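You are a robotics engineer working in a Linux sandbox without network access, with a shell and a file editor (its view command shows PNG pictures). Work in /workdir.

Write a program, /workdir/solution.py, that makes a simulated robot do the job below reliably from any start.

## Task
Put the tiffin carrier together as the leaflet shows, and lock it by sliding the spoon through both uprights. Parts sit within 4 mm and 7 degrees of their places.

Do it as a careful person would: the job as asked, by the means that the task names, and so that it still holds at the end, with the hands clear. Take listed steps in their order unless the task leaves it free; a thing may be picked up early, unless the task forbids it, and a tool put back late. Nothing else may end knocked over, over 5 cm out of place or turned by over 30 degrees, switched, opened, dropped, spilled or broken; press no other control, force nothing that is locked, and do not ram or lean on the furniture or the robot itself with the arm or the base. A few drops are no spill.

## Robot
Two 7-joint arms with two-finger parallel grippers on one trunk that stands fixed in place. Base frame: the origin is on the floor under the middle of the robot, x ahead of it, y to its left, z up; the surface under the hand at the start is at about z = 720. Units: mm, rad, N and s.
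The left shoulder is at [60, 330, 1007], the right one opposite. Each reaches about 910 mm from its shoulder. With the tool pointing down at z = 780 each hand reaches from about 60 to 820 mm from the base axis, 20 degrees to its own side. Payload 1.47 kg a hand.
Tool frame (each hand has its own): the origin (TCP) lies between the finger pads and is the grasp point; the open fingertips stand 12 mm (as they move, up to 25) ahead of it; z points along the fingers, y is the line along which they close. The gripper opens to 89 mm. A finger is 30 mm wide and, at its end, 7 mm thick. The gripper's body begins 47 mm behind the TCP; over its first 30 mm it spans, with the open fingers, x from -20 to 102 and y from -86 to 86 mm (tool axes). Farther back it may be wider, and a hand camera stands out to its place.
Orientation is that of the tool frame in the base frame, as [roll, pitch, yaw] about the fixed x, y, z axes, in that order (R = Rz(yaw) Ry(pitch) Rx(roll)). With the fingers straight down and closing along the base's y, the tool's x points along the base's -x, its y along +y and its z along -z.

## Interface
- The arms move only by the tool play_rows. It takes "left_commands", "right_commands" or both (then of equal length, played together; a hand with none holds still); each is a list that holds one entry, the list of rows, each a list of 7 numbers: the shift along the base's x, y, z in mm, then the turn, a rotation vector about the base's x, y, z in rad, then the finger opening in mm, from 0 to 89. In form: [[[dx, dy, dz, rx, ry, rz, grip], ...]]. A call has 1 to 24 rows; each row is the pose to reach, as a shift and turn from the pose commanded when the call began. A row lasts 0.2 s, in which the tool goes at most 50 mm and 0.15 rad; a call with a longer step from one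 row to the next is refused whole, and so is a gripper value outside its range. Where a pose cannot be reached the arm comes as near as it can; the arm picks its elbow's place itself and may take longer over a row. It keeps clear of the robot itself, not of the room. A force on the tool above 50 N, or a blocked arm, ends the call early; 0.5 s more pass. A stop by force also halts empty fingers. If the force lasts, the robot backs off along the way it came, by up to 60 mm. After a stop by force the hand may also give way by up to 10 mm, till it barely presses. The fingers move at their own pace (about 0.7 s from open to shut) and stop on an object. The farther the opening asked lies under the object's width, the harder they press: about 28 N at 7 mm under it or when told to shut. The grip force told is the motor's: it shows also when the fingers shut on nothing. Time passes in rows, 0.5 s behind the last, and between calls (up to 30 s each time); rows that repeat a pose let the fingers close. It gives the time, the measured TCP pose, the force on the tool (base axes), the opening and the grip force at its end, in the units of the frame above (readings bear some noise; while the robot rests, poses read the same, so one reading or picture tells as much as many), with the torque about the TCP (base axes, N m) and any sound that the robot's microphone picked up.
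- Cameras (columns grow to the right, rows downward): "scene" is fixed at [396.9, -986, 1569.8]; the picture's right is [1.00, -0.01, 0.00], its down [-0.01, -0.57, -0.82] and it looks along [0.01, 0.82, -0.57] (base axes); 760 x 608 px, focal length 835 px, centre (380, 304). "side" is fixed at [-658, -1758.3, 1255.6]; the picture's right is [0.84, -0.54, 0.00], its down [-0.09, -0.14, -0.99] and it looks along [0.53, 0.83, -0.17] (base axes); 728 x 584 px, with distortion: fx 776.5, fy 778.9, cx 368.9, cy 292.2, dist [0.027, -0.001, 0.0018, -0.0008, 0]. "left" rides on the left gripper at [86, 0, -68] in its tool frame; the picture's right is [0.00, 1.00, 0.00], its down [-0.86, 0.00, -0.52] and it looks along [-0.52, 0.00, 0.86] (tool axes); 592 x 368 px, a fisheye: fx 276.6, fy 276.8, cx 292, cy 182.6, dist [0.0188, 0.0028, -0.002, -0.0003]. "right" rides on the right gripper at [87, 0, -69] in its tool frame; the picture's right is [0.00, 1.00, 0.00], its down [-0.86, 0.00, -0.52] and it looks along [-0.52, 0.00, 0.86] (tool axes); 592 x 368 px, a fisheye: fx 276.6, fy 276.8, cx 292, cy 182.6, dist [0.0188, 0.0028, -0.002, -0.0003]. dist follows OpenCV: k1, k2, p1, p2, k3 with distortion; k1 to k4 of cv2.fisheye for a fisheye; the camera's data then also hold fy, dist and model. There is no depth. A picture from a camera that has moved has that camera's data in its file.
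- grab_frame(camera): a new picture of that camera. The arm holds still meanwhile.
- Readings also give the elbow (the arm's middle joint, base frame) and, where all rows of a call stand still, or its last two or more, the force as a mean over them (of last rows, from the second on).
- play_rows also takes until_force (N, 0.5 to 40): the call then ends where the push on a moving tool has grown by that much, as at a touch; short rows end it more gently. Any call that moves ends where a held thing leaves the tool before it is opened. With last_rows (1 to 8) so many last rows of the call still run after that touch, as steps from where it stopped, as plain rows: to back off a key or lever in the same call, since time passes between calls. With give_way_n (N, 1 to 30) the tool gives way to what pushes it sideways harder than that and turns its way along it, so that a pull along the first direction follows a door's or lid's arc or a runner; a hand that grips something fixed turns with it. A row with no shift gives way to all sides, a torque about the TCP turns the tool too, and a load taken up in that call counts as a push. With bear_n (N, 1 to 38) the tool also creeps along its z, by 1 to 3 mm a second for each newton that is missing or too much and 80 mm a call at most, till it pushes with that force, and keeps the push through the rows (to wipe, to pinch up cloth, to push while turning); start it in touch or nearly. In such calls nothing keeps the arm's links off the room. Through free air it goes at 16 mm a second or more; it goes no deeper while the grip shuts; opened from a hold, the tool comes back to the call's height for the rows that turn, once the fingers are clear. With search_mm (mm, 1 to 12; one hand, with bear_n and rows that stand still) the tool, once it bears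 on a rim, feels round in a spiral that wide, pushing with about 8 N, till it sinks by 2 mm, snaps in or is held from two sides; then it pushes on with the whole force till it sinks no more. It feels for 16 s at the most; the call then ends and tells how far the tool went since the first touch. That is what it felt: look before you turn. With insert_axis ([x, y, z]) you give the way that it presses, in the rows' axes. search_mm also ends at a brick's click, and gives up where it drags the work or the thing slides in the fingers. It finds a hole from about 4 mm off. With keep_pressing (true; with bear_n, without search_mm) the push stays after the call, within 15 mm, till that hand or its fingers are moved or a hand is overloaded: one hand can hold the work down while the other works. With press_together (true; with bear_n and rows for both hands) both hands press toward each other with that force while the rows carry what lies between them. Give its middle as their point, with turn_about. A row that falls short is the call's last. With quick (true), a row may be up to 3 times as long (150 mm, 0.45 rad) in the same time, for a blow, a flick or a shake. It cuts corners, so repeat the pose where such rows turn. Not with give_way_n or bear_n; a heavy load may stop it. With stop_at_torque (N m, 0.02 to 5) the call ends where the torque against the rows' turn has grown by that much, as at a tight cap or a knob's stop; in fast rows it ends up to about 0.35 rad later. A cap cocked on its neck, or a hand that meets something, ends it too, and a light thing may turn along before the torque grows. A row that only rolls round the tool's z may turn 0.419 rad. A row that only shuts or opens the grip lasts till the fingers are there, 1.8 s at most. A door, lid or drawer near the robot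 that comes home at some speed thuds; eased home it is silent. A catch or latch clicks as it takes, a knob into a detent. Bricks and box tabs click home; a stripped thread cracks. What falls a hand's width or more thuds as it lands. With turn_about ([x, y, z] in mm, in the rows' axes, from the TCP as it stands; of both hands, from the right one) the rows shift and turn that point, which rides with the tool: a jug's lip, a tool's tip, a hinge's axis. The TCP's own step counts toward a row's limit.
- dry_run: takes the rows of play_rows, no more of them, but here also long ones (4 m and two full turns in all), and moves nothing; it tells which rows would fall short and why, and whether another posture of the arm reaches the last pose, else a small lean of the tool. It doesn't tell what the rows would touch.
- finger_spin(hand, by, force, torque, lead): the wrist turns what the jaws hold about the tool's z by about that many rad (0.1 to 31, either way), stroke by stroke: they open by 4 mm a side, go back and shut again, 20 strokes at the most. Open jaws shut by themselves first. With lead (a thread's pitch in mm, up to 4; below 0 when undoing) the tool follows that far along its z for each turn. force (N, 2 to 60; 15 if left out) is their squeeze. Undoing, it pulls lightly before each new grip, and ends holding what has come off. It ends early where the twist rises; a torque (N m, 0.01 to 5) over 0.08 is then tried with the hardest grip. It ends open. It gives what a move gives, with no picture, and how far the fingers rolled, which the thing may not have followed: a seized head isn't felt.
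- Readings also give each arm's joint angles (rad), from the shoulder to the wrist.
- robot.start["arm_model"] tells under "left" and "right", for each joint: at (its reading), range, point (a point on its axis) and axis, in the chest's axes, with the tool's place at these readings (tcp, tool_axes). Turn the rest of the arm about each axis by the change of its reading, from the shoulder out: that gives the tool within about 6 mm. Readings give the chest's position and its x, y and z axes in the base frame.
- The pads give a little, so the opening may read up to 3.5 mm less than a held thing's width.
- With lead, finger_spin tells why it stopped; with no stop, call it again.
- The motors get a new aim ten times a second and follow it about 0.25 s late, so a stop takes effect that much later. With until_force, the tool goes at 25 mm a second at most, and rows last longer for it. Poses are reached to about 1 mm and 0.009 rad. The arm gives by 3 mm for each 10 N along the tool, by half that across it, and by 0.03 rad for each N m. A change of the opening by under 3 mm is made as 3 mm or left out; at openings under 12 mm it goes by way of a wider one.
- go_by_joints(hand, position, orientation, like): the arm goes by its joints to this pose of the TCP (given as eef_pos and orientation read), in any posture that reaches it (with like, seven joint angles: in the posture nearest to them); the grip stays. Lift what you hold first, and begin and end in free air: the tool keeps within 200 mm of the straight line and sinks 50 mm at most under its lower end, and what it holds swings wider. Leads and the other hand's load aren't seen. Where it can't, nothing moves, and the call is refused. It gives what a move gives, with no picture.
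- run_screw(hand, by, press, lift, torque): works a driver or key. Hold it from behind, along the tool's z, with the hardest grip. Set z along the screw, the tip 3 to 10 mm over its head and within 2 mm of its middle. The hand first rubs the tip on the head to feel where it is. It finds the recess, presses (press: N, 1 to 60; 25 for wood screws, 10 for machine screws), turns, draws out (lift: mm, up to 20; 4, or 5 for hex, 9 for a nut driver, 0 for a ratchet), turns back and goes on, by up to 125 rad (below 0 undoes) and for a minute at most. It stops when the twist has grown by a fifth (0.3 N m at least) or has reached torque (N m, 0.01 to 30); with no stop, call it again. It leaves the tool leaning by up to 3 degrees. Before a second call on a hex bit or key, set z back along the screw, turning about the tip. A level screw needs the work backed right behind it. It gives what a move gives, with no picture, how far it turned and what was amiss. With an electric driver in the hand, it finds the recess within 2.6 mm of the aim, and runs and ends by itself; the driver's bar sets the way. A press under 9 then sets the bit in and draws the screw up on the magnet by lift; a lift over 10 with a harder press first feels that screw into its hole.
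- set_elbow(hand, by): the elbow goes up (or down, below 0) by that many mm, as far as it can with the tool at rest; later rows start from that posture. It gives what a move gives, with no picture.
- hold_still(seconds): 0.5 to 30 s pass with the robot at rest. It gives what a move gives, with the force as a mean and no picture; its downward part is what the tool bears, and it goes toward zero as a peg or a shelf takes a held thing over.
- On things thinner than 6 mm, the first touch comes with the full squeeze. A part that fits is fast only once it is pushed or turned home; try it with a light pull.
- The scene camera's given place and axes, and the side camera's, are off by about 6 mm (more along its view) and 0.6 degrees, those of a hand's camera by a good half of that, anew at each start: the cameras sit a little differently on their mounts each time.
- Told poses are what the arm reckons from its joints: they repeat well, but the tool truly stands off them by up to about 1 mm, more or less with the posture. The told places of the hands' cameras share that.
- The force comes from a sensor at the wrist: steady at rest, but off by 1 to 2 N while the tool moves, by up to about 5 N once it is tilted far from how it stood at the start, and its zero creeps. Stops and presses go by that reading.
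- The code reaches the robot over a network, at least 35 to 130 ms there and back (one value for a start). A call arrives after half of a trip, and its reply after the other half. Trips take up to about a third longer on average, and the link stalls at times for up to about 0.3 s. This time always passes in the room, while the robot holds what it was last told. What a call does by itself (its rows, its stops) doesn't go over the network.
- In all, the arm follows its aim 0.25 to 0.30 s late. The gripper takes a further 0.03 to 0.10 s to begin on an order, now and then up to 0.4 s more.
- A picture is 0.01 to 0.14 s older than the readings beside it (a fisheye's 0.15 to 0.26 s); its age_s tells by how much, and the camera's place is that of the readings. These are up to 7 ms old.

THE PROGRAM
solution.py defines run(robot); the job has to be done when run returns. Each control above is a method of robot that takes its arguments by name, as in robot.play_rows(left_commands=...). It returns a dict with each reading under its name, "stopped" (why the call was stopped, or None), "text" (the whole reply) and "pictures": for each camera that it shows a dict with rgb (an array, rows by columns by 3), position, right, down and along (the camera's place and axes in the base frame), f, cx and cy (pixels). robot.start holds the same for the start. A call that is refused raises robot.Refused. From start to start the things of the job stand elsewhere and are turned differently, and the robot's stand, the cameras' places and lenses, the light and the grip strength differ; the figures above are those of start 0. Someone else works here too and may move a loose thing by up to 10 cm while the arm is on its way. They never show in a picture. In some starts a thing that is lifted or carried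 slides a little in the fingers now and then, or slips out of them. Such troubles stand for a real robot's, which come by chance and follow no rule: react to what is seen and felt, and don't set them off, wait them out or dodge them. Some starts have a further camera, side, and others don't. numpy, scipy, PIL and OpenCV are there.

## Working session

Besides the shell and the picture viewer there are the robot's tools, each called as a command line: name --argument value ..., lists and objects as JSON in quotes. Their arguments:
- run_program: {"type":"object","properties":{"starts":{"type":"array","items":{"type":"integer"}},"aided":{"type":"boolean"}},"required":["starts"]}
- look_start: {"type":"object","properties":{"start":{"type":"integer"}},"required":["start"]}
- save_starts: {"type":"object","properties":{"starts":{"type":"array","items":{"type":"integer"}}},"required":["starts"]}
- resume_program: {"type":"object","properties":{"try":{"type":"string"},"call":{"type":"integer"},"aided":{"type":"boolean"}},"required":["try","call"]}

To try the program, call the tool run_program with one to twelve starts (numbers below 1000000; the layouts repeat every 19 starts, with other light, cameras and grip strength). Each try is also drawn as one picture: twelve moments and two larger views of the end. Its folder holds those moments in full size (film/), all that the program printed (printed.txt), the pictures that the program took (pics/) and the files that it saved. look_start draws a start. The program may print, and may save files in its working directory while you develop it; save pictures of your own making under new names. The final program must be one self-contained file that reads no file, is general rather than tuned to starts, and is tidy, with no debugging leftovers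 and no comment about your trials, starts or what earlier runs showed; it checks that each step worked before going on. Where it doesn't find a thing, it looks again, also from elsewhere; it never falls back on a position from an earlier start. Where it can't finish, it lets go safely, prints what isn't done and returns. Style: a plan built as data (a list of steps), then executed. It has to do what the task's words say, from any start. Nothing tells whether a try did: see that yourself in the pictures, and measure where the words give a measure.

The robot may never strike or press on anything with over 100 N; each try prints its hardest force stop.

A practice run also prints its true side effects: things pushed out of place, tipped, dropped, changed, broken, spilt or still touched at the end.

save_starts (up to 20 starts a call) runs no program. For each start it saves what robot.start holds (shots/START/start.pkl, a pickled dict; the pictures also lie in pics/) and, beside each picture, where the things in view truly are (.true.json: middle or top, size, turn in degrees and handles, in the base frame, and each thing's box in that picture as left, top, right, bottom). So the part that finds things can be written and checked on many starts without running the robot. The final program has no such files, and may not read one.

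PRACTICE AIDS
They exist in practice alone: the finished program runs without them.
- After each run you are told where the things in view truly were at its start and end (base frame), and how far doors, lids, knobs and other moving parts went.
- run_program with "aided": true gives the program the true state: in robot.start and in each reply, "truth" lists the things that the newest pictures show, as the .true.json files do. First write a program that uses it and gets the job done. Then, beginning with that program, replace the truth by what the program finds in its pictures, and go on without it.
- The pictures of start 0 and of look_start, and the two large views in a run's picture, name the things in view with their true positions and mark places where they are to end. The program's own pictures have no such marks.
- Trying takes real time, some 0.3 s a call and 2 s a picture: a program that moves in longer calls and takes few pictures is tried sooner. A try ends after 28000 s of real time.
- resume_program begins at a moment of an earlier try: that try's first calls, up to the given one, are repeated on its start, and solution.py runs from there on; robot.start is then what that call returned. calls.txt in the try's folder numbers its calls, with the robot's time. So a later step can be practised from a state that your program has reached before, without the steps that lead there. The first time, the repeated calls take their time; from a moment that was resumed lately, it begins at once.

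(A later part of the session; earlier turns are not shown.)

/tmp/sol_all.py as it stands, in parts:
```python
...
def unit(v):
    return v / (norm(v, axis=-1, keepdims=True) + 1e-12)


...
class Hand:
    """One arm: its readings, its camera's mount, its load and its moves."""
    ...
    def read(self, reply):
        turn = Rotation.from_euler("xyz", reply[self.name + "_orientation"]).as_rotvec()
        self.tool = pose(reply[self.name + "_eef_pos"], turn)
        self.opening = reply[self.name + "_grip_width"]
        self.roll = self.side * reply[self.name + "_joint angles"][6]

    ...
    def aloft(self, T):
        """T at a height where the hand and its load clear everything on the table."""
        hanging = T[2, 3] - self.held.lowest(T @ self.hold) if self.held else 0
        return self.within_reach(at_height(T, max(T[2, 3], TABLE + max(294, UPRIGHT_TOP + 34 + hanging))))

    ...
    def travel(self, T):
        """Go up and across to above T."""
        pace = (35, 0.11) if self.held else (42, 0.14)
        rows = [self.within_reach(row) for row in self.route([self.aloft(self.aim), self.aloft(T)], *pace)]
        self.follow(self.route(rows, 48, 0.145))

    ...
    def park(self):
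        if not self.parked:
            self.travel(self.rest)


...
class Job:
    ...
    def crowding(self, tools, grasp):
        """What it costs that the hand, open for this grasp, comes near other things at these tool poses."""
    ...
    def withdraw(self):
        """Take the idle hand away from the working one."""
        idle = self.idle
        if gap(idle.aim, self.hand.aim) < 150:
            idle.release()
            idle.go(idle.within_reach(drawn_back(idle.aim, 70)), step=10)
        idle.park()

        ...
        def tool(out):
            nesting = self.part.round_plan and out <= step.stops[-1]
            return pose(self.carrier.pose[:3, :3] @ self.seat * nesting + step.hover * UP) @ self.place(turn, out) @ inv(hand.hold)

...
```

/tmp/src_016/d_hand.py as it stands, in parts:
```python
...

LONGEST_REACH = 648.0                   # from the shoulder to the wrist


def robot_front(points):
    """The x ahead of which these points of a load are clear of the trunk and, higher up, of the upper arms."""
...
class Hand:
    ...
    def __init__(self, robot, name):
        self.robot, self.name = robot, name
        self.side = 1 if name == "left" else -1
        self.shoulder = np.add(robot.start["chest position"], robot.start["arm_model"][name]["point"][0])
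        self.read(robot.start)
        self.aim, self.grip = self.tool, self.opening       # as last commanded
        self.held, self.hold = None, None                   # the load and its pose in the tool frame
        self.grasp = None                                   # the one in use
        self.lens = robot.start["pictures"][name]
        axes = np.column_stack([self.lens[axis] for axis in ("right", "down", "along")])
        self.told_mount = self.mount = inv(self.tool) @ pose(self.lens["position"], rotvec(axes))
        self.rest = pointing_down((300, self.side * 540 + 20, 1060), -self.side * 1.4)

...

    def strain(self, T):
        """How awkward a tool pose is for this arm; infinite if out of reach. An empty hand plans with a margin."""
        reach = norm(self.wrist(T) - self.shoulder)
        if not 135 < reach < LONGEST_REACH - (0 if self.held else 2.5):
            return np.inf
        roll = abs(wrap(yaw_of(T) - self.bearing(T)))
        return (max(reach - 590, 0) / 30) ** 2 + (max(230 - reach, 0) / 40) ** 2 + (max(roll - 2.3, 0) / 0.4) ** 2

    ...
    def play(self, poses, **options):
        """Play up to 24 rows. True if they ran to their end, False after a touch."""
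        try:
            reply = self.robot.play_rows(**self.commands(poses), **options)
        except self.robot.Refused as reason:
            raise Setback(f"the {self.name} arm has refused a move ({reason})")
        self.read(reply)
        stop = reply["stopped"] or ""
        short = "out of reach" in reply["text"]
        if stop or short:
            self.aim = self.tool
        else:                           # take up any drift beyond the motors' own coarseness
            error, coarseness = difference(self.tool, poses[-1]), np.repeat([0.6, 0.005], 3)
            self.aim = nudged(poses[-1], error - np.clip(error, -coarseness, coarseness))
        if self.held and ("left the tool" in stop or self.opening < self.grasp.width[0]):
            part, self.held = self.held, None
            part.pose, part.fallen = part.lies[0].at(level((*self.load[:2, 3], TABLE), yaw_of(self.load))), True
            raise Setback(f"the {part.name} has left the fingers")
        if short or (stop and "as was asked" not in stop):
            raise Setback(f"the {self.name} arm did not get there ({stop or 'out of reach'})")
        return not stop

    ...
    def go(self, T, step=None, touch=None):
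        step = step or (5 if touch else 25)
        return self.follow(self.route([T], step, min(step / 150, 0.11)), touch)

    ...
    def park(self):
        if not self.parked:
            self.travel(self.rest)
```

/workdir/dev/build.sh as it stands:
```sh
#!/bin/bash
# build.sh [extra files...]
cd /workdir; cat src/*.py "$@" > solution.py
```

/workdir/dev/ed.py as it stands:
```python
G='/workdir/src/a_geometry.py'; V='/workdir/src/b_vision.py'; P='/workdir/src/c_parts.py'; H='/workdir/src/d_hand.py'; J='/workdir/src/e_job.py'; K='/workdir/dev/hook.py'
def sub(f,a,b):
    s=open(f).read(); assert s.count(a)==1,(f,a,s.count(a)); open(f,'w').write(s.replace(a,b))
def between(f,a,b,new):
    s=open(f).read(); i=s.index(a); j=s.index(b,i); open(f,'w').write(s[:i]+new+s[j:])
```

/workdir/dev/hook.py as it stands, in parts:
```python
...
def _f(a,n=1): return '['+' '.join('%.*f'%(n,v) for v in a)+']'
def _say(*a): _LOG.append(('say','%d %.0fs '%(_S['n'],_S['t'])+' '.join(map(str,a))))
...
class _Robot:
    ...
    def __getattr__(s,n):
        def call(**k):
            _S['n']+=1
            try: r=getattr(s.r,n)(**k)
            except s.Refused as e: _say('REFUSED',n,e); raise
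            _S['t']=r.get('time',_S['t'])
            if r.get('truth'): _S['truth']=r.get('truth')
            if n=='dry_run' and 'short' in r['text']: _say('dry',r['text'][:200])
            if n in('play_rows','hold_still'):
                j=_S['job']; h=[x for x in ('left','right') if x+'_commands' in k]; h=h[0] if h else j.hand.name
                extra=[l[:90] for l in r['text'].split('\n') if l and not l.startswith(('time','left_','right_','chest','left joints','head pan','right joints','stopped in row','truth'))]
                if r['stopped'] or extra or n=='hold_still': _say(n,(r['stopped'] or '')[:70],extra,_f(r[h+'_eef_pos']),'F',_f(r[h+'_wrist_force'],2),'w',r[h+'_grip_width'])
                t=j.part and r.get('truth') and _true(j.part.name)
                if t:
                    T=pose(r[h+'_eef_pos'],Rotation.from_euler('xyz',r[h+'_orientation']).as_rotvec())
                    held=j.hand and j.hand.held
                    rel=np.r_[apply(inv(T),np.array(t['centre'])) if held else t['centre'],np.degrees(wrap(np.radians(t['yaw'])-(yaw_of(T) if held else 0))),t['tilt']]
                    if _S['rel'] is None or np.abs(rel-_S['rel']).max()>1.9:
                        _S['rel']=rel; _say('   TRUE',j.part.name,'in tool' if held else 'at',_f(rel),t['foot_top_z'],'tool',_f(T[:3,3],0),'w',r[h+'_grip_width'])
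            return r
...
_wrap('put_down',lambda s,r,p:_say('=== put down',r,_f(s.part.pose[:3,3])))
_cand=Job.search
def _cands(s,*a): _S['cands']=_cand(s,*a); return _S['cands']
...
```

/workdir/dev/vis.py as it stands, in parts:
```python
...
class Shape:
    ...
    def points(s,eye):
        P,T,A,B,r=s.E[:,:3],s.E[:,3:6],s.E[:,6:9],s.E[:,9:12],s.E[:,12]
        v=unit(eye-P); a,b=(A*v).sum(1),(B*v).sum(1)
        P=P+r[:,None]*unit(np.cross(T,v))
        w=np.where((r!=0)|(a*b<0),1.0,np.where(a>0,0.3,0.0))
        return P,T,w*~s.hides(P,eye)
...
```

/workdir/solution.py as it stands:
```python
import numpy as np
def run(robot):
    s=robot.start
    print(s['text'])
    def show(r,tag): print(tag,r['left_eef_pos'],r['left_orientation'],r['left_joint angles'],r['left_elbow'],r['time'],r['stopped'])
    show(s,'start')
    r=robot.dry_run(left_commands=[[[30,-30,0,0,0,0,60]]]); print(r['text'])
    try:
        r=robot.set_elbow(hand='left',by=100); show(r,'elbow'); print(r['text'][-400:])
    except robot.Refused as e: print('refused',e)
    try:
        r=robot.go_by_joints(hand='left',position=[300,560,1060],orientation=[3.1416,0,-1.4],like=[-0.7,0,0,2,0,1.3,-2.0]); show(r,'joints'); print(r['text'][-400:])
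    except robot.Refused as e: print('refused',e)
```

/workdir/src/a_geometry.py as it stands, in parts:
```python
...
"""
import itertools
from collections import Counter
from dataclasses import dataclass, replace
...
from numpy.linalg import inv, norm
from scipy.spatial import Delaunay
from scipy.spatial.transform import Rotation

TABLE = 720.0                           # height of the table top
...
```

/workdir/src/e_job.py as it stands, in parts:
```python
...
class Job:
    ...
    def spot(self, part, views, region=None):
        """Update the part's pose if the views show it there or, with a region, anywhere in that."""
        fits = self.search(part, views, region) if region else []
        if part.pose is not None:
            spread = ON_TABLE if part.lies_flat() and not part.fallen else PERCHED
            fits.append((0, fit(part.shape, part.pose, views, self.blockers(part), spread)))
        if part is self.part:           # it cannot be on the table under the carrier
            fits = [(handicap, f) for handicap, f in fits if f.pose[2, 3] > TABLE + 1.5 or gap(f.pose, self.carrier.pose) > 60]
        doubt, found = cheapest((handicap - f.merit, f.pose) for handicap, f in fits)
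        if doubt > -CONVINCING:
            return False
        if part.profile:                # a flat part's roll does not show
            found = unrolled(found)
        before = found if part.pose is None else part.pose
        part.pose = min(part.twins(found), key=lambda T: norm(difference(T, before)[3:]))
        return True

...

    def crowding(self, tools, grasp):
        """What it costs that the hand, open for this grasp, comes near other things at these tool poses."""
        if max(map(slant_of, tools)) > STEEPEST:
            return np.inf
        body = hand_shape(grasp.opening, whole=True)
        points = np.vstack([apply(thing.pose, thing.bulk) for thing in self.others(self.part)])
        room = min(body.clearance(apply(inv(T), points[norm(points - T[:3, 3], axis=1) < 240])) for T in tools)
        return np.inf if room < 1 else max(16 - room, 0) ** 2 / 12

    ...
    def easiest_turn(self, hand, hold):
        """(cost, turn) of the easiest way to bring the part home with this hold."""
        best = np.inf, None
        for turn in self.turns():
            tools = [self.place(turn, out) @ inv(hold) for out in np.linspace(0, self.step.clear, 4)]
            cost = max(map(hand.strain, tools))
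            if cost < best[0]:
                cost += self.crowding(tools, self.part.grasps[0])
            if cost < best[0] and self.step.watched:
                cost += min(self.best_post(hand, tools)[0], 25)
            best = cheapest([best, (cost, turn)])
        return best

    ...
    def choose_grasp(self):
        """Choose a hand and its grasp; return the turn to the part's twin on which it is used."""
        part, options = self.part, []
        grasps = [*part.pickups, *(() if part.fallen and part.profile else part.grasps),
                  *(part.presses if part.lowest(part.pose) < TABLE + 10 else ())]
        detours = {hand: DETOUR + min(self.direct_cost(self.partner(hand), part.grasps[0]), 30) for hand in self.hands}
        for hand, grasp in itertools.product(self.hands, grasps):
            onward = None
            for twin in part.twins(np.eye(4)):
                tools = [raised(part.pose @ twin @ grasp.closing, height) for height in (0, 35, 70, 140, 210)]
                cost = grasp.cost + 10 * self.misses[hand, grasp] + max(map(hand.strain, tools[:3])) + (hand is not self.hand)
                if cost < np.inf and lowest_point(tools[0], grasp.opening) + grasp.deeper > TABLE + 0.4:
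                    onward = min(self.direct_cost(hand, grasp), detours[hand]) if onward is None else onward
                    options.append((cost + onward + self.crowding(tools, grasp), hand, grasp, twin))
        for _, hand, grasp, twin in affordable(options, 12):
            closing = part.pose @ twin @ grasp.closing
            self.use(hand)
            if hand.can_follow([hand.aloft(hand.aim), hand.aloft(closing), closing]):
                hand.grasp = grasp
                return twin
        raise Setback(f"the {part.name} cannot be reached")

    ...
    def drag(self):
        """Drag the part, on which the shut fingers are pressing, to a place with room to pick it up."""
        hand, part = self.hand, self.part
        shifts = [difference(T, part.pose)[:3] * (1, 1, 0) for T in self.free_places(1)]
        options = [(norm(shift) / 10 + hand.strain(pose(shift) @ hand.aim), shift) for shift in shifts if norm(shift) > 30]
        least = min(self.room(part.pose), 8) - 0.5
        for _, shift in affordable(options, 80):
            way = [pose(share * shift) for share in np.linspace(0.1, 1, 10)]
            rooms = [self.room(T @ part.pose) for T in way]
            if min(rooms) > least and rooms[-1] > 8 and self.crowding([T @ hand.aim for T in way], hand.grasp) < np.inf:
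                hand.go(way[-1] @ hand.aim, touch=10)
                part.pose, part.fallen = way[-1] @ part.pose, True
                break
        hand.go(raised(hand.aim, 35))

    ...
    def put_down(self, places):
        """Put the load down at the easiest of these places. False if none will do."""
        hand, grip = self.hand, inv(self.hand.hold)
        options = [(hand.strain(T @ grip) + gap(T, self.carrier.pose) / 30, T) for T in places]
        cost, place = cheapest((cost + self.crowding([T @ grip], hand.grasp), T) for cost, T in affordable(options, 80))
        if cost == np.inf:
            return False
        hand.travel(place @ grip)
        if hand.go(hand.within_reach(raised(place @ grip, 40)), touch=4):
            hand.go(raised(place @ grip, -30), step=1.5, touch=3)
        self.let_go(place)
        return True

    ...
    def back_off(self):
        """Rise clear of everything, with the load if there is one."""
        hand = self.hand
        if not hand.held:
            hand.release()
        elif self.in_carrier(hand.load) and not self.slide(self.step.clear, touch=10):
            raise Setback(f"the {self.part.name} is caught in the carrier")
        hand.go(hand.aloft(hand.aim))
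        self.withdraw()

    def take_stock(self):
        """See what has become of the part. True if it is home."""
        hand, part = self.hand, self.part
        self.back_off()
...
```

```bash
cd /workdir && grep -H " dry " runs/*/log.txt | sed 's/.*short: [^(]*(//' | sed 's/row [0-9]*: //; s/short by [0-9.]* mm and [0-9.]* rad//' | cut -c1-120 | sort | uniq -c | sort -rn | head -20; grep -H " dry " runs/*/log.txt | grep "joint" | cut -c1-220 | head -20; sed -n 1,259p src/b_vision.py
```

```text
     12 the arm would meet the other arm; ; no clear posture reaches the last pose from here)
      4 the arm would meet the other arm; ; no clear posture reaches the last pose from here; it does with the tool turned by [-
      3 the arm would meet the other arm; ; another posture of the arm reaches the last pose)
      2 the arm would meet the other arm; ; no clear posture reaches the last pose from here; it does with the tool turned by [0
      2 the arm is stretched; ; another posture of the arm reaches the last pose)
      1 joint 1 at its end (1 is at the shoulder); ; another posture of the arm reaches the last pose)
runs/012_start63/log.txt:317 632s dry left hand would fall short: row 2 (row 2: joint 1 at its end (1 is at the shoulder); short by 9.0 mm and 0.035 rad; another posture of the arm reaches the last pose)


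# ---------------------------------------------------------------- pictures

class Camera:
    """A hand's fisheye camera at one pose of the tool."""

    def __init__(self, hand, tool):
        self.hand, self.tool = hand, tool
        self.own = [(hand_shape(hand.opening), tool)]           # what rides along and blocks the view
        self.load = [(hand.held.shape, tool @ hand.hold)] if hand.held else []

    @property
    def pose(self):
        return self.tool @ self.hand.mount

    def project(self, points):
        lens, T = self.hand.lens, self.pose
        p = (points - T[:3, 3]) @ T[:3, :3]
        r = np.hypot(p[..., 0], p[..., 1]) + 1e-9
        angle = np.minimum(np.arctan2(r, p[..., 2]), 1.5)
        scale = angle * np.polyval(np.r_[lens["dist"][::-1], 1], angle * angle) / r
        return p[..., :2] * scale[..., None] * (lens["f"], lens["fy"]) + (lens["cx"], lens["cy"])

    def sees(self, points, blockers=()):
        """Which points lie in the picture, with none of the blockers (shape, pose) before them."""
        lens, pixels = self.hand.lens, self.project(points)
        seen = ((pixels > 3) & (pixels < np.subtract(lens["rgb"].shape[1::-1], 4))).all(1)
        seen &= norm(pixels - (lens["cx"], lens["cy"]), axis=1) < 1.04 * lens["f"]
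        for shape, T in blockers:
            back = inv(T)
            seen[seen] = ~shape.hides(apply(back, points[seen]), apply(back, self.pose[:3, 3]))
        return seen


class View(Camera):
    """A picture, kept as brightness and two colour contrasts."""

    CHANNELS = np.array([[0.33, 0.34, 0.33], [0.9, 0, -0.9], [-0.5, 1, -0.5]])

    def __init__(self, hand, rgb):
        super().__init__(hand, hand.tool)
        self.rgb = rgb
        pixels = rgb[10:230:4, 60:-60:4].reshape(-1, 3)
        self.table_colour = np.median(pixels[pixels.sum(1) >= np.median(pixels.sum(1))], axis=0) + 1
        contrasts = (rgb * (165 / self.table_colour.mean())) @ self.CHANNELS.T
        self.image = cv2.GaussianBlur(contrasts.astype(np.float32), (0, 0), 0.7)

    def sample(self, pixels, how=cv2.INTER_LINEAR):
        return cv2.remap(self.image, pixels.astype(np.float32), None, how, borderMode=cv2.BORDER_REPLICATE)

    def nearest_edges(self, pixels, normals, reach):
        """Offset along each normal of the likeliest edge, and its strength from 0 to 1."""
        span = np.ceil(2.5 * reach + 1.5)
        steps = np.arange(-span, span + 0.1, 0.5)
        across = pixels[:, None] + steps[:, None] * normals[:, None]
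        along = (normals[:, ::-1] * (1, -1))[:, None]
        before, middle, after = (self.sample(across + k * along, cv2.INTER_CUBIC) for k in (-1.2, 0, 1.2))
        profile = (before + middle + after) / 3
        slope = norm(profile[:, 2:] - profile[:, :-2], axis=2)
        sideways = norm(after - before, axis=2)[:, 2:-2] / 2.4
        a, b, c, steps = slope[:, :-2], slope[:, 1:-1], slope[:, 2:], steps[2:-2]
        strength = ((b >= a) & (b > c)) * b * b / (b * b + 16 + 4 * sideways * sideways)
        best = np.arange(len(pixels)), (strength * np.exp(-0.5 * (steps / reach) ** 2)).argmax(1)
        a, b, c = a[best], b[best], c[best]
        return steps[best[1]] + np.clip(0.25 * (a - c) / (a - 2 * b + c - 1e-9), -0.25, 0.25), strength[best]


class Match:
    """A shape's visible edges at one pose, each paired with an edge of the picture."""

    def __init__(self, shape, T, view, reach, blockers):
        eye = view.pose[:3, 3]
        points, tangents, weights, groups = shape.outline(apply(inv(T), eye))
        points = apply(T, points)
        seen = view.sees(points, blockers)
        self.points, self.weights, self.groups = points[seen], weights[seen], groups[seen]
        self.offsets = self.trust = self.agreement = np.zeros(0)
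        self.slopes = np.zeros((0, 3))
        if not seen.any():
            return
        self.pixels = view.project(self.points)
        motion = np.stack([view.project(self.points + 0.01 * axis) - self.pixels for axis in np.eye(3)], 1) / 0.01
        along = np.einsum("nij,ni->nj", motion, tangents[seen] @ T[:3, :3].T)
        normals = unit(along[:, ::-1] * (1, -1))
        self.weights = self.weights * np.minimum(norm(along, axis=1), 1.5) / 1.5
        self.slopes = np.einsum("nij,nj->ni", motion, normals)
        self.offsets, strength = view.nearest_edges(self.pixels, normals, reach)
        self.trust = self.weights * strength / (1 + (self.offsets / (0.7 * reach)) ** 2)
        self.agreement = self.weights * strength * np.exp(-0.5 * (self.offsets / reach) ** 2)

    def jacobian(self, centre):
        """Pixels per shift of the points and per turn about centre."""
        return np.hstack([self.slopes, np.cross(self.points - centre, self.slopes)])


@dataclass
class Fit:
    pose: np.ndarray
    shown: np.ndarray                   # by group, how much of the edges is in view
    confirmed: np.ndarray               # and how much of that the pictures confirm

    @property
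    def seen(self):
        return self.shown.sum()

    @property
    def merit(self):
        """The confirmed share, ruled by the worse group; a hidden group counts as middling."""
        return 1 / np.mean((self.shown + 3) / (self.confirmed + 1.2)) if self.seen > 30 else 0.0

    @property
    def best_share(self):
        return (self.confirmed / (self.shown + 3)).max()


def rate(shape, T, views, blockers, reach=1.0):
    matches = [Match(shape, T, view, reach, blockers(view)) for view in views]
    weights, agreement, groups = (np.concatenate([getattr(m, name) for m in matches])
                                  for name in ("weights", "agreement", "groups"))
    return Fit(T, np.bincount(groups, weights, 2), np.bincount(groups, agreement, 2))


def fit(shape, start, views, blockers, spread, reaches=(3, 2, 1.5, 1, 1, 1), expected=None):
    """Move the shape onto the pictures' edges; spread says how far it may stray from the expected pose."""
    T, prior = start, np.diag(1 / np.square(spread))
    for reach in reaches:
        H, b = prior.copy(), prior @ difference(start if expected is None else expected, T)
        for view in views:
            match = Match(shape, T, view, reach, blockers(view))
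            J = match.jacobian(T[:3, 3])
            H += J.T @ (J * match.trust[:, None]) / reach ** 2
            b += J.T @ (match.trust * match.offsets) / reach ** 2
        T = nudged(T, np.linalg.solve(H, b))
    return rate(shape, T, views, blockers)


def promising(shape, poses, views, blockers, count, reach=3.0):
    return sorted(poses, key=lambda T: -rate(shape, T, views, blockers, reach).merit)[:count]


def best_of(fits):
    return max(fits, key=lambda f: f.merit, default=Fit(None, np.zeros(2), np.zeros(2)))


def fit_loosely(shape, guesses, views, blockers, count):
    """The best fit that starts from one of the most promising guesses."""
    return best_of(fit(shape, T, views, blockers, LOOSE, (5, 3, 2, 1.5, 1, 1, 1))
                   for T in promising(shape, guesses, views, blockers, count))


def calibrate(hand, views, landmarks, reaches):
    """Correct the hand's camera mount by its open fingers and by things that stand still.

    A landmark is (shape, pose, blockers); the thing's place and yaw are left free.
    """
    fingers, free = open_fingers_shape(), [0, 1, 5]
    prior = np.diag(1 / np.square([5, 5, 8, 0.007, 0.007, 0.007]))

    def mount_jacobian(match, view):
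        return -match.jacobian(view.pose[:3, 3]) @ np.kron(np.eye(2), view.pose[:3, :3])

    for reach in reaches:
        error = inv(hand.told_mount) @ hand.mount
        H, b = prior.copy(), -prior @ difference(error, np.eye(4))
        for view in views:
            match = Match(fingers, view.tool, view, reach, ())
            J, trust = mount_jacobian(match, view), match.trust / len(views) / reach ** 2
            H += J.T @ (J * trust[:, None])
            b += J.T @ (trust * match.offsets)
        for shape, T, blockers in landmarks:
            T = fit(shape, T, views, blockers, ON_TABLE, (2, reach)).pose
            joint_H, joint_b = np.diag([0] * 6 + [0.01, 0.01, 10]), np.zeros(9)
            for view in views:
                match = Match(shape, T, view, reach, blockers(view))
                J = np.hstack([mount_jacobian(match, view), match.jacobian(T[:3, 3])[:, free]])
                joint_H += 0.1 * J.T @ (J * match.trust[:, None])
                joint_b += 0.1 * J.T @ (match.trust * match.offsets)
            coupling = joint_H[:6, 6:] @ inv(joint_H[6:, 6:])
            H += joint_H[:6, :6] - coupling @ joint_H[6:, :6]
            b += joint_b[:6] - coupling @ joint_b[6:]
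        step = np.linalg.solve(H, b)
        hand.mount = hand.mount @ pose(step[:3], step[3:])


ON_TABLE = (8, 8, 0.02, 1e-4, 1e-4, 0.15)           # spreads for fit
PERCHED = (6, 6, 1, 0.03, 0.03, 0.05)
SHIFTED = (3, 3, 3, 0.001, 0.001, 0.001)
SNUG = (0.3, 0.3, 0.3, 0.006, 0.006, 0.006)
SLID = (1.2, 1.2, 1.2, 0.03, 0.03, 0.03)
LOOSE = (6, 6, 6, 0.12, 0.12, 0.15)
GRID, DIRECTIONS = 2.0, 12                          # cell size and edge directions of a search


def edge_maps(views, xs, ys, z):
    """For each edge direction, how much the views agree on an edge at each cell of a level plane."""
    cells = np.stack([*np.meshgrid(xs, ys), np.full((len(ys), len(xs)), z)], -1)
    total, count = np.zeros((DIRECTIONS, len(ys), len(xs)), np.float32), 0.5
    for view in views:
        coarse = cells[::4, ::4]
        rays = view.pose[:3, 3] - coarse
        usable = view.sees(coarse.reshape(-1, 3), view.own + view.load).reshape(coarse.shape[:2])
        usable = (usable * np.clip(4 * (unit(rays)[..., 2] - 0.4), 0, 1)).astype(np.float32)
        usable = cv2.resize(cv2.erode(usable, np.ones((3, 3))), cells.shape[1::-1])
        flat = view.sample(view.project(cells))
        gx, gy = (cv2.Sobel(flat, cv2.CV_32F, i, 1 - i, scale=0.125) for i in (1, 0))
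        xx, yy, xy = (gx * gx).sum(2), (gy * gy).sum(2), (gx * gy).sum(2)
        facing = np.arctan2(2 * xy, xx - yy) / 2
        strength = (xx + yy) / (xx + yy + 25)
        for k in range(DIRECTIONS):
            edge = cv2.dilate(strength * np.cos(facing - k * np.pi / DIRECTIONS) ** 12, np.ones((2, 2)))
            total[k] += usable * (cv2.GaussianBlur(edge, (0, 0), 0.7) - cv2.blur(edge, (13, 13)))
        count = count + usable
    return total / count


def plan_peaks(plan, yaws, views, region, count):
    """The level poses on the table, within region, at which the plan's edges show best in the views.

    plan lists groups (height above the table, marks), which all have to show. A mark is x, y and
    the angle of the edge's normal.
    """
    margin = int(max(norm(marks[:, :2], axis=1).max() for _, marks in plan) / GRID) + 2
    xs = np.arange(region[0] - margin * GRID, region[1] + margin * GRID, GRID)
    ys = np.arange(region[2] - margin * GRID, region[3] + margin * GRID, GRID)
    maps = {height: edge_maps(views, xs, ys, TABLE + height) for height in dict(plan)}
    rows, columns = len(ys) - 2 * margin, len(xs) - 2 * margin
    best, best_yaw = np.full((rows, columns), -np.inf, np.float32), np.zeros((rows, columns))
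    for yaw in yaws:
        total = 1
        for height, marks in plan:
            cells = np.rint(marks[:, :2] @ level((0, 0, 0), yaw)[:2, :2].T / GRID).astype(int) + margin
            bins = np.rint((marks[:, 2] + yaw) * DIRECTIONS / np.pi).astype(int) % DIRECTIONS
            shown = sum(maps[height][k, j:j + rows, i:i + columns] for (i, j), k in zip(cells, bins))
            total = total * np.maximum(shown / len(marks) + 0.01, 0)
        best_yaw[total > best] = yaw
        best = np.maximum(best, total)
    peaks = []
    for _ in range(count):
        j, i = np.unravel_index(best.argmax(), best.shape)
        peaks.append(level((xs[i + margin] - GRID / 2, ys[j + margin] - GRID / 2, TABLE), best_yaw[j, i]))
        best[max(j - 7, 0):j + 8, max(i - 7, 0):i + 8] = -np.inf
    return peaks


TINTS = {"steel": (-0.04, -0.10), "green": (-0.17, -0.05), "yellow": (0.08, 0.16), "red": (0.22, -0.02)}


def colour_at(points, views):
    """The tint, as log ratios red/green and green/blue against the table, that most of the points show."""
    shades = []
    for view in views:
        pixels = np.rint(view.project(points[view.sees(points, view.own + view.load)])).astype(int)
        shades.append(-np.diff(np.log((view.rgb[pixels[:, 1], pixels[:, 0]] + 4.0) / view.table_colour)))
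    shades = np.vstack(shades) - TINTS["steel"]
    votes = {name: np.sum((unit(shades) @ unit(np.subtract(tint, TINTS["steel"])) > 0.9)
                          & (norm(shades, axis=1) > 0.09)) for name, tint in TINTS.items()}
    name = max(votes, key=votes.get)
    return name if votes[name] > 0.2 * len(shades) else "steel"
```

```bash
cd /workdir && cp -r src /tmp/src_017 && PYTHONPATH=dev:$PYTHONPATH python - <<'E'
from ed import *
sub(H,'''LONGEST_REACH = 648.0                   # from the shoulder to the wrist
''','''LONGEST_REACH = 648.0                   # from the shoulder to the wrist
FOREARM_RADIUS = 48.0
RESTING_POSTURE = [-0.7, -0.5, 0.0, 2.25, 0.0, 1.4, -2.1]
''')
sub(H,'''        self.grasp = None                                   # the one in use
''','''        self.grasp = None                                   # the one in use
        self.cramped = False                                # whether a joint has come to its end
''')
sub(H,'''    def strain(self, T):''','''    def forearm(self, T):
        """Points of the forearm's axis next to the wrist, as low as they can be."""
        wrist = self.wrist(T)
        return wrist + np.outer((0, 50, 100), unit(self.shoulder - wrist))

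    def strain(self, T):''')
sub(H,'''            return False
        return "would fall short" not in reply["text"]
''','''            return False
        self.cramped |= "at its end" in reply["text"]
        return "would fall short" not in reply["text"]
''')
sub(H,'''        short = "out of reach" in reply["text"]
''','''        short = "out of reach" in reply["text"]
        self.cramped |= short and "at its end" in reply["text"]
''')
sub(H,'''            self.travel(self.rest)
''','''            self.travel(self.rest)

    def unwind(self):
        """Go to rest and take up the posture that leaves all joints room."""
        self.cramped = False
        self.park()
        angles = Rotation.from_matrix(self.aim[:3, :3]).as_euler("xyz")
        with contextlib.suppress(self.robot.Refused):
            self.read(self.robot.go_by_joints(hand=self.name, position=self.aim[:3, 3].tolist(),
                                              orientation=angles.tolist(), like=RESTING_POSTURE))
            self.aim = self.tool
''')
sub(G,'import itertools\n','import contextlib\nimport itertools\n')
sub(J,'''    def crowding(self, tools, grasp):
        """What it costs that the hand, open for this grasp, comes near other things at these tool poses."""''','''    def crowding(self, hand, tools, grasp):
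        """What it costs that the arm, open for this grasp, comes near other things at these tool poses."""''')
sub(J,'''        return np.inf if room < 1 else''','''        tall, forearm = points[points[:, 2] > TABLE + 120], np.vstack([hand.forearm(T) for T in tools])
        room = min(room, cdist(tall, forearm).min(initial=np.inf) - FOREARM_RADIUS)
        return np.inf if room < 1 else''')
sub(G,'from scipy.spatial import Delaunay\n','from scipy.spatial import Delaunay\nfrom scipy.spatial.distance import cdist\n')
sub(J,'self.crowding(tools, self.part.grasps[0])','self.crowding(hand, tools, self.part.grasps[0])')
sub(J,'self.crowding(tools, grasp), hand','self.crowding(hand, tools, grasp), hand')
sub(J,'self.crowding([T @ hand.aim for T in way]','self.crowding(hand, [T @ hand.aim for T in way]')
sub(J,'self.crowding([T @ grip]','self.crowding(hand, [T @ grip]')
sub(J,'''        hand.go(hand.aloft(hand.aim))
        self.withdraw()
''','''        hand.go(hand.aloft(hand.aim))
        self.withdraw()
        for hand in self.hands:
            if hand.cramped:
                hand.unwind()
''')
E
grep -n "crowding" src/*.py dev/*.py; cat dev/t_land.py | head -70
```

```text
src/e_job.py:274:    def crowding(self, hand, tools, grasp):
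src/e_job.py:306:                cost += self.crowding(hand, tools, self.part.grasps[0])
src/e_job.py:329:                    options.append((cost + onward + self.crowding(hand, tools, grasp), hand, grasp, twin))
src/e_job.py:403:            if min(rooms) > least and rooms[-1] > 8 and self.crowding(hand, [T @ hand.aim for T in way], hand.grasp) < np.inf:
src/e_job.py:548:        cost, place = cheapest((cost + self.crowding(hand, [T @ grip], hand.grasp), T) for cost, T in affordable(options, 80))
dev/t_land.py:19:            if max(map(h.strain,tools[:3]))<np.inf: best=min(best,job.crowding(tools,g))
dev/t_plan.py:20:            out.append('%s g%.0f p%.0f+%.0f in%.0f f%.0f'%(h.name[0],g.cost,h.strain(T),job.crowding([T]),c,gap(F,job.carrier.pose))+(str(F[:2,3]) if c==np.inf else ''))
# share of landing poses of a fallen part for which no pickup is possible
import sys; sys.path.insert(0,'/workdir/dev')
from t_fall import *
name=sys.argv[1]; rng=np.random.default_rng(1); tot=Counter()
for d in sys.argv[2:]:
    R=Run(d); i=[k for k,r in enumerate(R.rec) if r['held']][0]; job=job_at(R,i,name); p=job.part; job.spoon_rest.pose=R.rec[i]['loose']['spoon']
    t=[t for r in R.rec for t in r['truth'] or [] if t['name']=='leaflet']
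    if t: job.leaflet.pose=level((*t[0]['centre'][:2],720),np.radians(t[0]['yaw']))@level((0,-96,0))
    for h in job.hands: h.held=None
    home=p.pose; c=Counter()
    while sum(c.values())<25:
        u=rng.choice([0,0,0.5,1]); xy=home[:2,3]*(1-u)+job.carrier.pose[:2,3]*u+rng.normal(0,90,2)
        p.pose=p.lies[1].at(level((*xy,720),rng.uniform(0,6.3)))
        if xy[0]<260 or min(t.shape.clearance(apply(inv(t.pose),apply(p.pose,p.bulk))) for t in job.others(p))<1: continue
        if t and apply(inv(job.leaflet.pose)@p.pose,p.bulk)[:,1].max()>0 and abs(apply(inv(job.leaflet.pose),p.pose[:3,3])[0])<230: continue
        best=np.inf
        for h,g,tw in itertools.product(job.hands,p.pickups,p.twins(np.eye(4))):
            tools=[raised(p.pose@tw@g.closing,z) for z in (0,35,70,140,210)]
            if max(map(h.strain,tools[:3]))<np.inf: best=min(best,job.crowding(tools,g))
            if best<8: break
        near=min(job.others(p),key=lambda t:t.shape.clearance(apply(inv(t.pose),apply(p.pose,p.bulk)))).name
        c['ok' if best<12 else ('tight ' if best<np.inf else 'none ')+near]+=1
    tot+=c
print(name,tot)
```

```bash
cd /workdir && sed -i 's/job.crowding(tools,g)/job.crowding(h,tools,g)/' dev/t_land.py && python - <<'E'
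s=open('dev/hook.py').read()
s=s.replace("_cand=Job.search","""_unwind=Hand.unwind
def _unwound(s): _say('=== unwind',s.name); _unwind(s); _say('=== unwound',_f(s.tool[:3,3]))
Hand.unwind=_unwound
_cand=Job.search""")
s=s.replace("            if n=='dry_run' and","            if n=='go_by_joints': _say('joints',r[k['hand']+'_joint angles'])\n            if n=='dry_run' and")
open('dev/hook.py','w').write(s)
E
dev/build.sh dev/hook.py dev/drop.py dev/drop_near.py && python -c "import ast;ast.parse(open('solution.py').read())" && python -m pyflakes solution.py 2>/dev/null | head
```

```text
(no output)
```

run_program --starts '[7,0]' --aided true

```text
start 7: the program ran to its end; ended at 1014 s after 348 calls; force stops 0; side effects: tiffin handle on the floor; picture: runs/019_start7/film.png
truly, at the start (base frame, mm): tiffin frame middle [474.0, 149.0, 819.0], turned 80.0 degrees; deep tiffin tin middle [329.0, 430.0, 751.0], turned -73.0 degrees; medium tiffin tin middle [381.0, -248.0, 746.0], turned 130.0 degrees; shallow tiffin tin middle [557.0, 501.0, 741.0], turned -93.0 degrees; tiffin lid middle [345.0, -50.0, 733.0], turned -65.0 degrees; tiffin handle middle [572.0, -143.0, 756.0], turned -133.0 degrees; tiffin spoon middle [580.0, 301.0, 744.0], turned -90.0 degrees; leaflet middle [763.0, -27.0, 853.0], turned -89.0 degrees
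truly, at the end (base frame, mm): tiffin frame middle [474.0, 149.0, 819.0], turned 80.0 degrees; deep tiffin tin middle [329.0, 430.0, 751.0], turned -73.0 degrees; medium tiffin tin middle [381.0, -248.0, 746.0], turned 130.0 degrees; shallow tiffin tin middle [557.0, 501.0, 741.0], turned -93.0 degrees; tiffin lid middle [345.0, -50.0, 733.0], turned -65.0 degrees; tiffin handle middle [-197.0, 676.0, 15.0], turned 105.0 degrees; tiffin spoon middle [580.0, 302.0, 744.0], turned -90.0 degrees
Setback: dropped on purpose.
STUCK the handle cannot be found
The handle is in place.
Setback: dropped on purpose.
Setback: dropped on purpose.
Setback: the left arm did not get there (out of reach).
The spoon is in place.

start 0: the program ran to its end; ended at 671 s after 250 calls; force stops 0; side effects: none; picture: runs/019_start0/film.png
truly, at the start (base frame, mm): tiffin frame middle [448.0, 164.0, 819.0], turned 71.0 degrees; deep tiffin tin middle [358.0, 401.0, 751.0], turned 11.0 degrees; medium tiffin tin middle [348.0, -194.0, 746.0], turned -172.0 degrees; shallow tiffin tin middle [450.0, 563.0, 741.0], turned -113.0 degrees; tiffin lid middle [405.0, -9.0, 733.0], turned -60.0 degrees; tiffin handle middle [607.0, -4.0, 756.0], turned 141.0 degrees; tiffin spoon middle [580.0, 351.0, 744.0], turned -90.0 degrees; leaflet middle [800.0, -87.0, 853.0], turned -87.0 degrees
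truly, at the end (base frame, mm): tiffin frame middle [448.0, 164.0, 819.0], turned 71.0 degrees; deep tiffin tin middle [358.0, 401.0, 751.0], turned 11.0 degrees; medium tiffin tin middle [348.0, -194.0, 746.0], turned -172.0 degrees; shallow tiffin tin middle [450.0, 563.0, 741.0], turned -113.0 degrees; tiffin lid middle [405.0, -9.0, 733.0], turned -60.0 degrees; tiffin handle middle [541.0, 60.0, 756.0], turned 0.0 degrees; tiffin spoon middle [579.0, 351.0, 744.0], turned -90.0 degrees
Setback: the right arm did not get there (out of reach).
The handle is in place.
Setback: dropped on purpose.
Setback: dropped on purpose.
The spoon is in place.
```

```bash
cd /workdir && sed -n 17,45p runs/019_start7/log.txt | cut -c1-250; echo; grep -n "===\|PRINT\|DROP\|blocked\|reach\|joints" runs/019_start7/log.txt | cut -c1-220 | tail -40; echo;  grep -n -B6 -A10 "out of reach" runs/019_start0/log.txt | cut -c1-250 | head -40
```

```text
19 45s === grasp handle right [0.0 0.0 64.0] [0.00 -0.00 -1.00] [1.00 0.00 0.00] twin 0
20 78s    TRUE handle at [572.0 -143.0 756.0 -133.0 0.0] [720.0, 793.0] tool [572 -144 1014] w 44.1
23 87s spot handle [6] True 1:0.73[0.73 0.72]331 1:0.22[0.21 0.20]372 0:0.73[0.73 0.72]331 last 0.73[0.73 0.72]331 [571.8 -143.4 720.0] 46.7 err [-0.2 -0.4 0.3] yaw -0.3 tilt 0.0/0
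26 93s spot handle [7] True  last 0.65[0.62 0.66]369 [571.9 -143.4 720.0] 46.7 err [-0.1 -0.4 0.3] yaw -0.3 tilt 0.0/0
29 98s    TRUE handle in tool [-0.7 -0.1 27.3 179.4 0.0] [745.0, 818.0] tool [572 -144 809] w 15.5
30 98s hold [8] handle kept 0.58[0.61 0.54]239 slid 0.60[0.61 0.56]238 NEW [-0.2 0.3 62.9] [-0.3 0.3 0.0] w 15.5 err [0.7 0.4 0.7] yaw 0.6 tilt 0.4/0
31 105s    TRUE handle in tool [0.4 0.7 28.1 -180.0 0.0] [951.0, 1024.0] tool [372 264 1015] w 15.1
32 107s    TRUE handle in tool [0.7 1.2 27.9 -179.9 17.0] [843.0, 924.0] tool [371 264 910] w 15.1
32 107s !!!! DROP handle [371.2 263.7 909.9]
33 108s play_rows  ['heard: thud'] [371.2 263.8 910.0] F [0.10 0.10 0.00] w 59.6
33 108s    TRUE handle at [218.0 167.0 741.0 10.0 105.0] [702.0, 779.0] tool [371 264 910] w 59.6
33 108s PRINT Setback: dropped on purpose.
39 121s    TRUE handle at [220.0 168.0 741.0 10.0 105.0] [702.0, 779.0] tool [383 201 1014] w 59.6
43 124s spot carrier [9, 10, 11, 12] True  last 0.61[0.52 0.70]424 [474.8 149.0 720.0] 80.1 err [0.8 0.0 -0.0] yaw 0.1 tilt 0.0/0
43 124s align 0.61[0.52 0.70]424 [474.8 149.0] 80.0 err [0.8 -0.0 -0.0] yaw 0.0 tilt 0.0/0
43 124s spot handle [9, 10, 11, 12] True 1:0.26[0.24 0.27]381 1:0.49[0.47 0.51]592 3:0.25[0.28 0.22]393 5:0.58[0.60 0.54]602 0:0.08[0.08 0.07]792 last 0.08[0.08 0.07]792 [226.7 134.0 751.5] 9.8 err [-0.7 0.2 0.8] yaw -0.2 tilt 105.5/105
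46 154s    TRUE handle at [222.0 169.0 740.0 10.0 105.0] [702.0, 779.0] tool [167 185 1013] w 88.8
49 156s spot handle [13, 14] True 1:0.25[0.28 0.22]374 1:0.48[0.50 0.45]448 5:0.53[0.55 0.48]454 0:0.55[0.60 0.49]455 last 0.55[0.60 0.49]455 [229.4 133.3 751.2] 10.0 err [-0.3 -1.7 1.2] yaw 0.0 tilt 105.9/105
49 156s home handle False [-119.28 245.97 2.03] TRULY [-24.1 251.6 -16.3] yaw -70 tilt 105
50 156s === grasp handle left [0.0 28.6 49.7] [-0.00 -0.66 0.75] [-1.00 -0.00 -0.00] twin 180
54 173s spot handle [15] True 1:0.33[0.32 0.31]317 1:0.39[0.37 0.38]389 0:0.55[0.65 0.46]419 last 0.55[0.65 0.46]419 [230.4 133.9 751.6] 10.3 err [0.8 -0.9 2.0] yaw 0.3 tilt 105.3/105
57 180s spot handle [16] True  last 0.47[0.60 0.37]266 [231.9 133.7 752.8] 10.5 err [2.0 -1.3 2.7] yaw 0.5 tilt 106.1/105
59 185s    TRUE handle at [222.0 170.0 743.0 10.0 117.0] [705.0, 781.0] tool [221 193 760] w 0.0
60 190s    TRUE handle at [228.0 163.0 732.0 8.0 100.0] [690.0, 774.0] tool [330 199 759] w 0.0
62 193s === dragged to [340.0 140.0 752.8] err [104.1 11.0 10.7] yaw 2.5 tilt 106.1/100
64 201s play_rows  ['heard: thud'] [321.2 215.7 1013.7] F [0.20 0.10 0.10] w 0.0
64 201s    TRUE handle at [-197.0 676.0 15.0 105.0 104.0] [-13.0, 43.0] tool [321 216 1014] w 0.0
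73 213s spot carrier [17, 18, 19, 20] True  last 0.70[0.64 0.75]602 [474.1 148.6 720.0] 80.1 err [0.1 -0.4 -0.0] yaw 0.1 tilt 0.0/0
73 213s align 0.70[0.64 0.75]602 [474.1 148.6] 80.1 err [0.1 -0.4 -0.0] yaw 0.1 tilt 0.0/0

17:19 45s === grasp handle right [0.0 0.0 64.0] [0.00 -0.00 -1.00] [1.00 0.00 0.00] twin 0
25:32 107s !!!! DROP handle [371.2 263.7 909.9]
28:33 108s PRINT Setback: dropped on purpose.
36:50 156s === grasp handle left [0.0 28.6 49.7] [-0.00 -0.66 0.75] [-1.00 -0.00 -0.00] twin 180
41:62 193s === dragged to [340.0 140.0 752.8] err [104.1 11.0 10.7] yaw 2.5 tilt 106.1/100
51:109 363s PRINT STUCK the handle cannot be found
52:111 399s PRINT The handle is in place.
54:112 399s === grasp spoon left [77.3 0.0 6.0] [-0.15 -0.00 -0.99] [0.99 -0.00 -0.15] twin 0
60:125 433s !!!! DROP spoon [529.6 -106.9 795.4]
62:126 434s PRINT Setback: dropped on purpose.
65:141 476s === face up True 0.71[0.67 0.75]683 rim 3.3 err [-0.5 -2.2 0.2] yaw -0.1 tilt 0.7/1
67:142 476s === grasp spoon right [0.0 0.0 25.0] [0.00 -0.00 -1.00] [1.00 0.00 0.00] twin 0
72:155 512s === dragged to [500.0 -40.0 723.1] err [0.0 -0.9 -0.5] yaw -6.1 tilt 2.1/1
75:169 545s === face up True 0.72[0.68 0.74]648 rim 5.1 err [0.7 -1.3 0.7] yaw 0.0 tilt 1.0/1
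77:170 545s === grasp spoon right [-30.0 0.0 25.0] [0.00 -0.00 -1.00] [1.00 0.00 0.00] twin 0
83:184 581s === put down False [500.4 -40.0 724.0]
84:184 581s === meet False ('right', '[497 -9 770]', 'z', '[0.00 0.00 -1.00]', 'x', '[0.11 -0.99 0.00]') ('left', '[300 560 1060]', 'z', '[-0.01 -0.00 -1.00]', 'x', '[0.17 -0.99 -0.00]')
85:184 581s === handed over False right err [0.8 -0.5 0.9] yaw 0.1 tilt 0.5/1
90:192 615s === put down True [560.0 70.3 748.7]
95:207 661s === face up True 0.63[0.61 0.65]671 rim 4.9 err [-0.1 0.5 0.6] yaw -0.5 tilt 0.6/1
97:208 661s === grasp spoon left [-30.0 -0.0 25.0] [0.00 0.00 -1.00] [-1.00 0.00 0.00] twin 0
109:230 724s === put down True [580.1 300.6 745.6]
112:236 731s === grasp spoon left [77.3 0.0 6.0] [-0.15 -0.00 -0.99] [0.99 -0.00 -0.15] twin 0
117:251 773s !!!! DROP spoon [540.1 -2.6 795.0]
119:252 774s PRINT Setback: dropped on purpose.
120:257 787s play_rows  ['left hand out of reach, approached as far as the arm can: row 3 (row 3: joint 1 at its end'] [560.9 -31.7 1014.1] F [-0.20 -0.60 0.30] w 60.1
122:257 787s PRINT Setback: the left arm did not get there (out of reach).
123:258 788s === unwind left
124:260 796s joints [-0.674, -0.499, -0.07, 2.241, -0.037, 1.401, -2.128]
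125:260 796s === unwound [299.8 560.3 1060.0]
128:274 837s === face up True 0.67[0.62 0.70]673 rim 6.0 err [-0.6 -0.4 0.1] yaw -0.1 tilt 0.3/1
130:275 837s === grasp spoon right [-0.0 0.0 25.0] [0.00 -0.00 -1.00] [0.71 0.71 0.00] twin 0
135:287 867s === dragged to [560.0 -100.0 723.1] err [-0.0 1.0 -0.5] yaw 0.1 tilt 0.8/1
138:302 906s === face up True 0.63[0.61 0.64]659 rim 5.8 err [-0.9 0.7 0.7] yaw -0.0 tilt 1.0/1
140:303 906s === grasp spoon right [-30.0 -0.0 25.0] [0.00 0.00 -1.00] [-1.00 0.00 0.00] twin 0
146:317 942s === put down False [559.4 -101.6 724.8]
149:322 954s === meet True ('right', '[480 -181 1111]', 'z', '[0.00 -0.01 -1.00]', 'x', '[-0.00 -1.00 0.01]') ('left', '[480 -30 1180]', 'z', '[0.00 -0.41 -0.91]', 'x', '[-0.00 0.91 -0.41]')
159:334 973s === handed over True left err [0.2 1.1 0.4] yaw -0.2 tilt 0.3/0
165:345 1006s === put down True [580.1 300.6 745.6]
166:346 1009s PRINT The spoon is in place.

17-19 45s === grasp handle right [0.0 0.0 64.0] [0.00 -0.00 -1.00] [1.00 0.00 0.00] twin 0
18-20 79s    TRUE handle at [607.0 -4.0 756.0 141.0 0.0] [720.0, 793.0] tool [605 -4 1013] w 44.5
19-23 88s spot handle [6] True 1:0.66[0.70 0.60]328 1:0.18[0.14 0.21]389 0:0.66[0.69 0.61]327 last 0.66[0.69 0.61]327 [605.6 -3.6 720.0] 140.9 err [-1.4 0.4 0.3] yaw -0.1 tilt 0.0/0
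20-26 94s spot handle [7] True  last 0.61[0.61 0.58]366 [606.3 -3.8 720.0] 140.9 err [-0.7 0.2 0.3] yaw -0.1 tilt 0.0/0
21-29 98s    TRUE handle in tool [-0.2 -0.1 27.2 0.2 0.0] [745.0, 818.0] tool [606 -4 809] w 15.1
22-30 98s hold [8] handle kept 0.64[0.58 0.70]239 slid 0.64[0.58 0.70]236 NEW [0.4 -0.1 63.8] [-0.1 0.0 0.1] w 15.1 err [-0.4 0.3 -0.3] yaw -0.1 tilt 0.1/0
23:32 105s play_rows  ['right hand out of reach, approached as far as the arm can: row 2 (row 2: the arm is stretc'] [598.9 59.3 981.5] F [0.30 -0.20 -0.70] w 15.1
24-32 105s    TRUE handle in tool [0.8 0.6 27.6 0.1 5.0] [916.0, 993.0] tool [599 59 982] w 15.1
25:32 105s PRINT Setback: the right arm did not get there (out of reach).
26-34 106s hold [9] handle kept 0.65[0.55 0.76]238 slid 0.65[0.55 0.77]237  [0.4 -0.1 63.8] [-0.1 0.0 0.1] w 15.1 err [-0.4 0.3 0.0] yaw 0.0 tilt 5.3/6
27-35 112s    TRUE handle in tool [1.2 -0.4 27.7 0.0 1.0] [952.0, 1025.0] tool [540 60 1016] w 15.1
28-39 129s play_rows stopped in row 8 (right hand): the force on the tool changed by as muc [] [540.3 60.1 784.1] F [0.00 -0.10 -0.10] w 15.1
29-39 129s let go [-67.7 -121.0 0.3] TRULY [-68.1 -121.8 0.7] yaw -71 tilt 0
30-40 130s    TRUE handle at [541.0 60.0 756.0 0.0 0.0] [720.0, 793.0] tool [540 59 784] w 43.9
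31-41 133s === put down True [540.0 60.0 720.0]
32-42 136s PRINT The handle is in place.
33-42 136s ######## STEP spoon
34-43 141s    TRUE spoon at [580.0 351.0 744.0 -90.0 0.0] [741.0, 747.0] tool [299 -521 1061] w 43.9
35-44 141s === grasp spoon left [77.3 0.0 6.0] [-0.15 -0.00 -0.99] [0.99 -0.00 -0.15] twin 0
```

View /workdir/runs/019_start7/film.png

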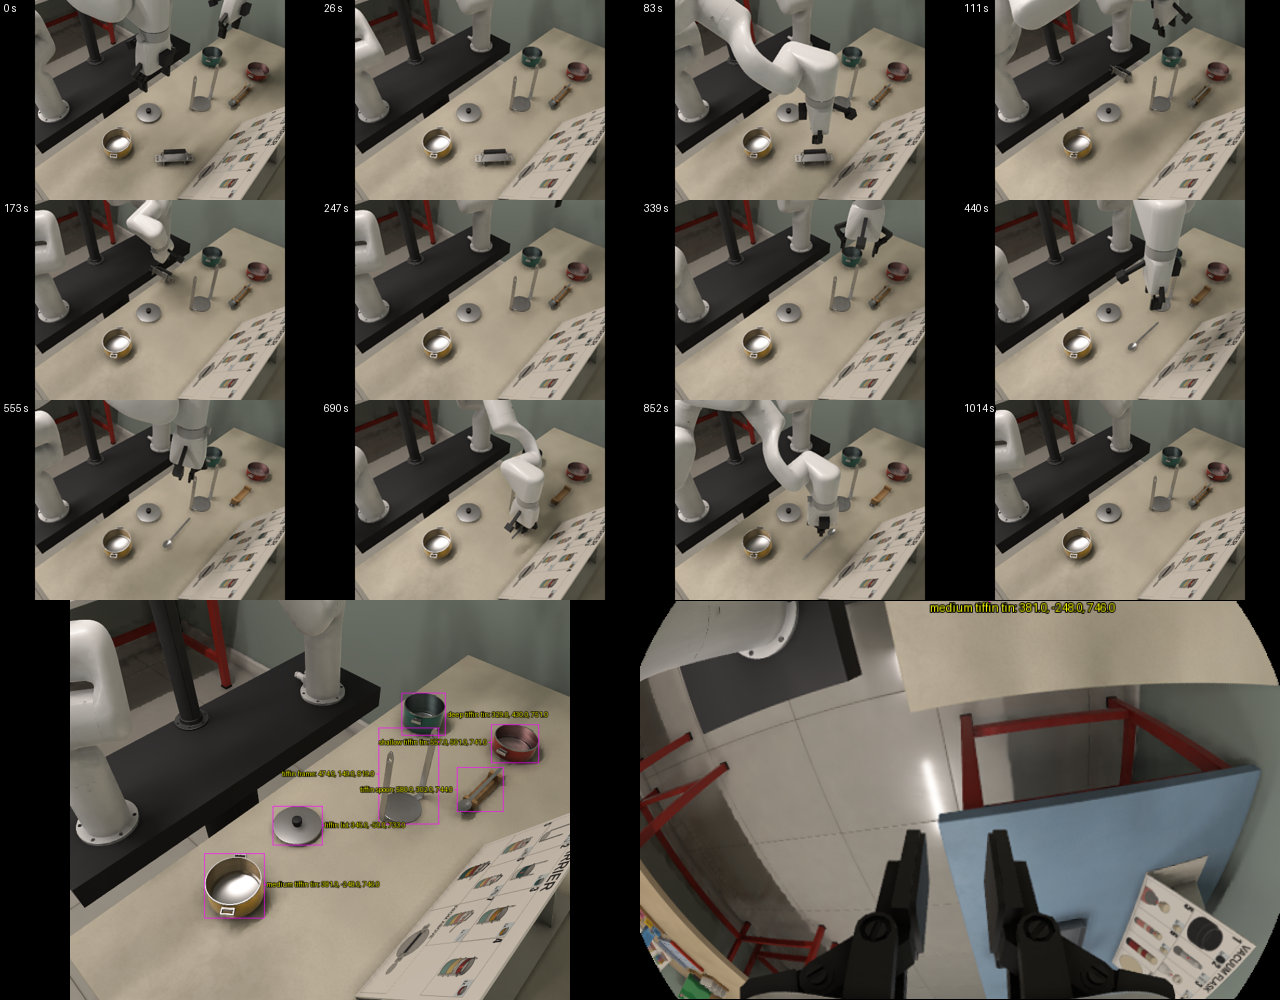

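```bash
cd /workdir && dev/build.sh dev/hook.py
```

```text
(no output)
```

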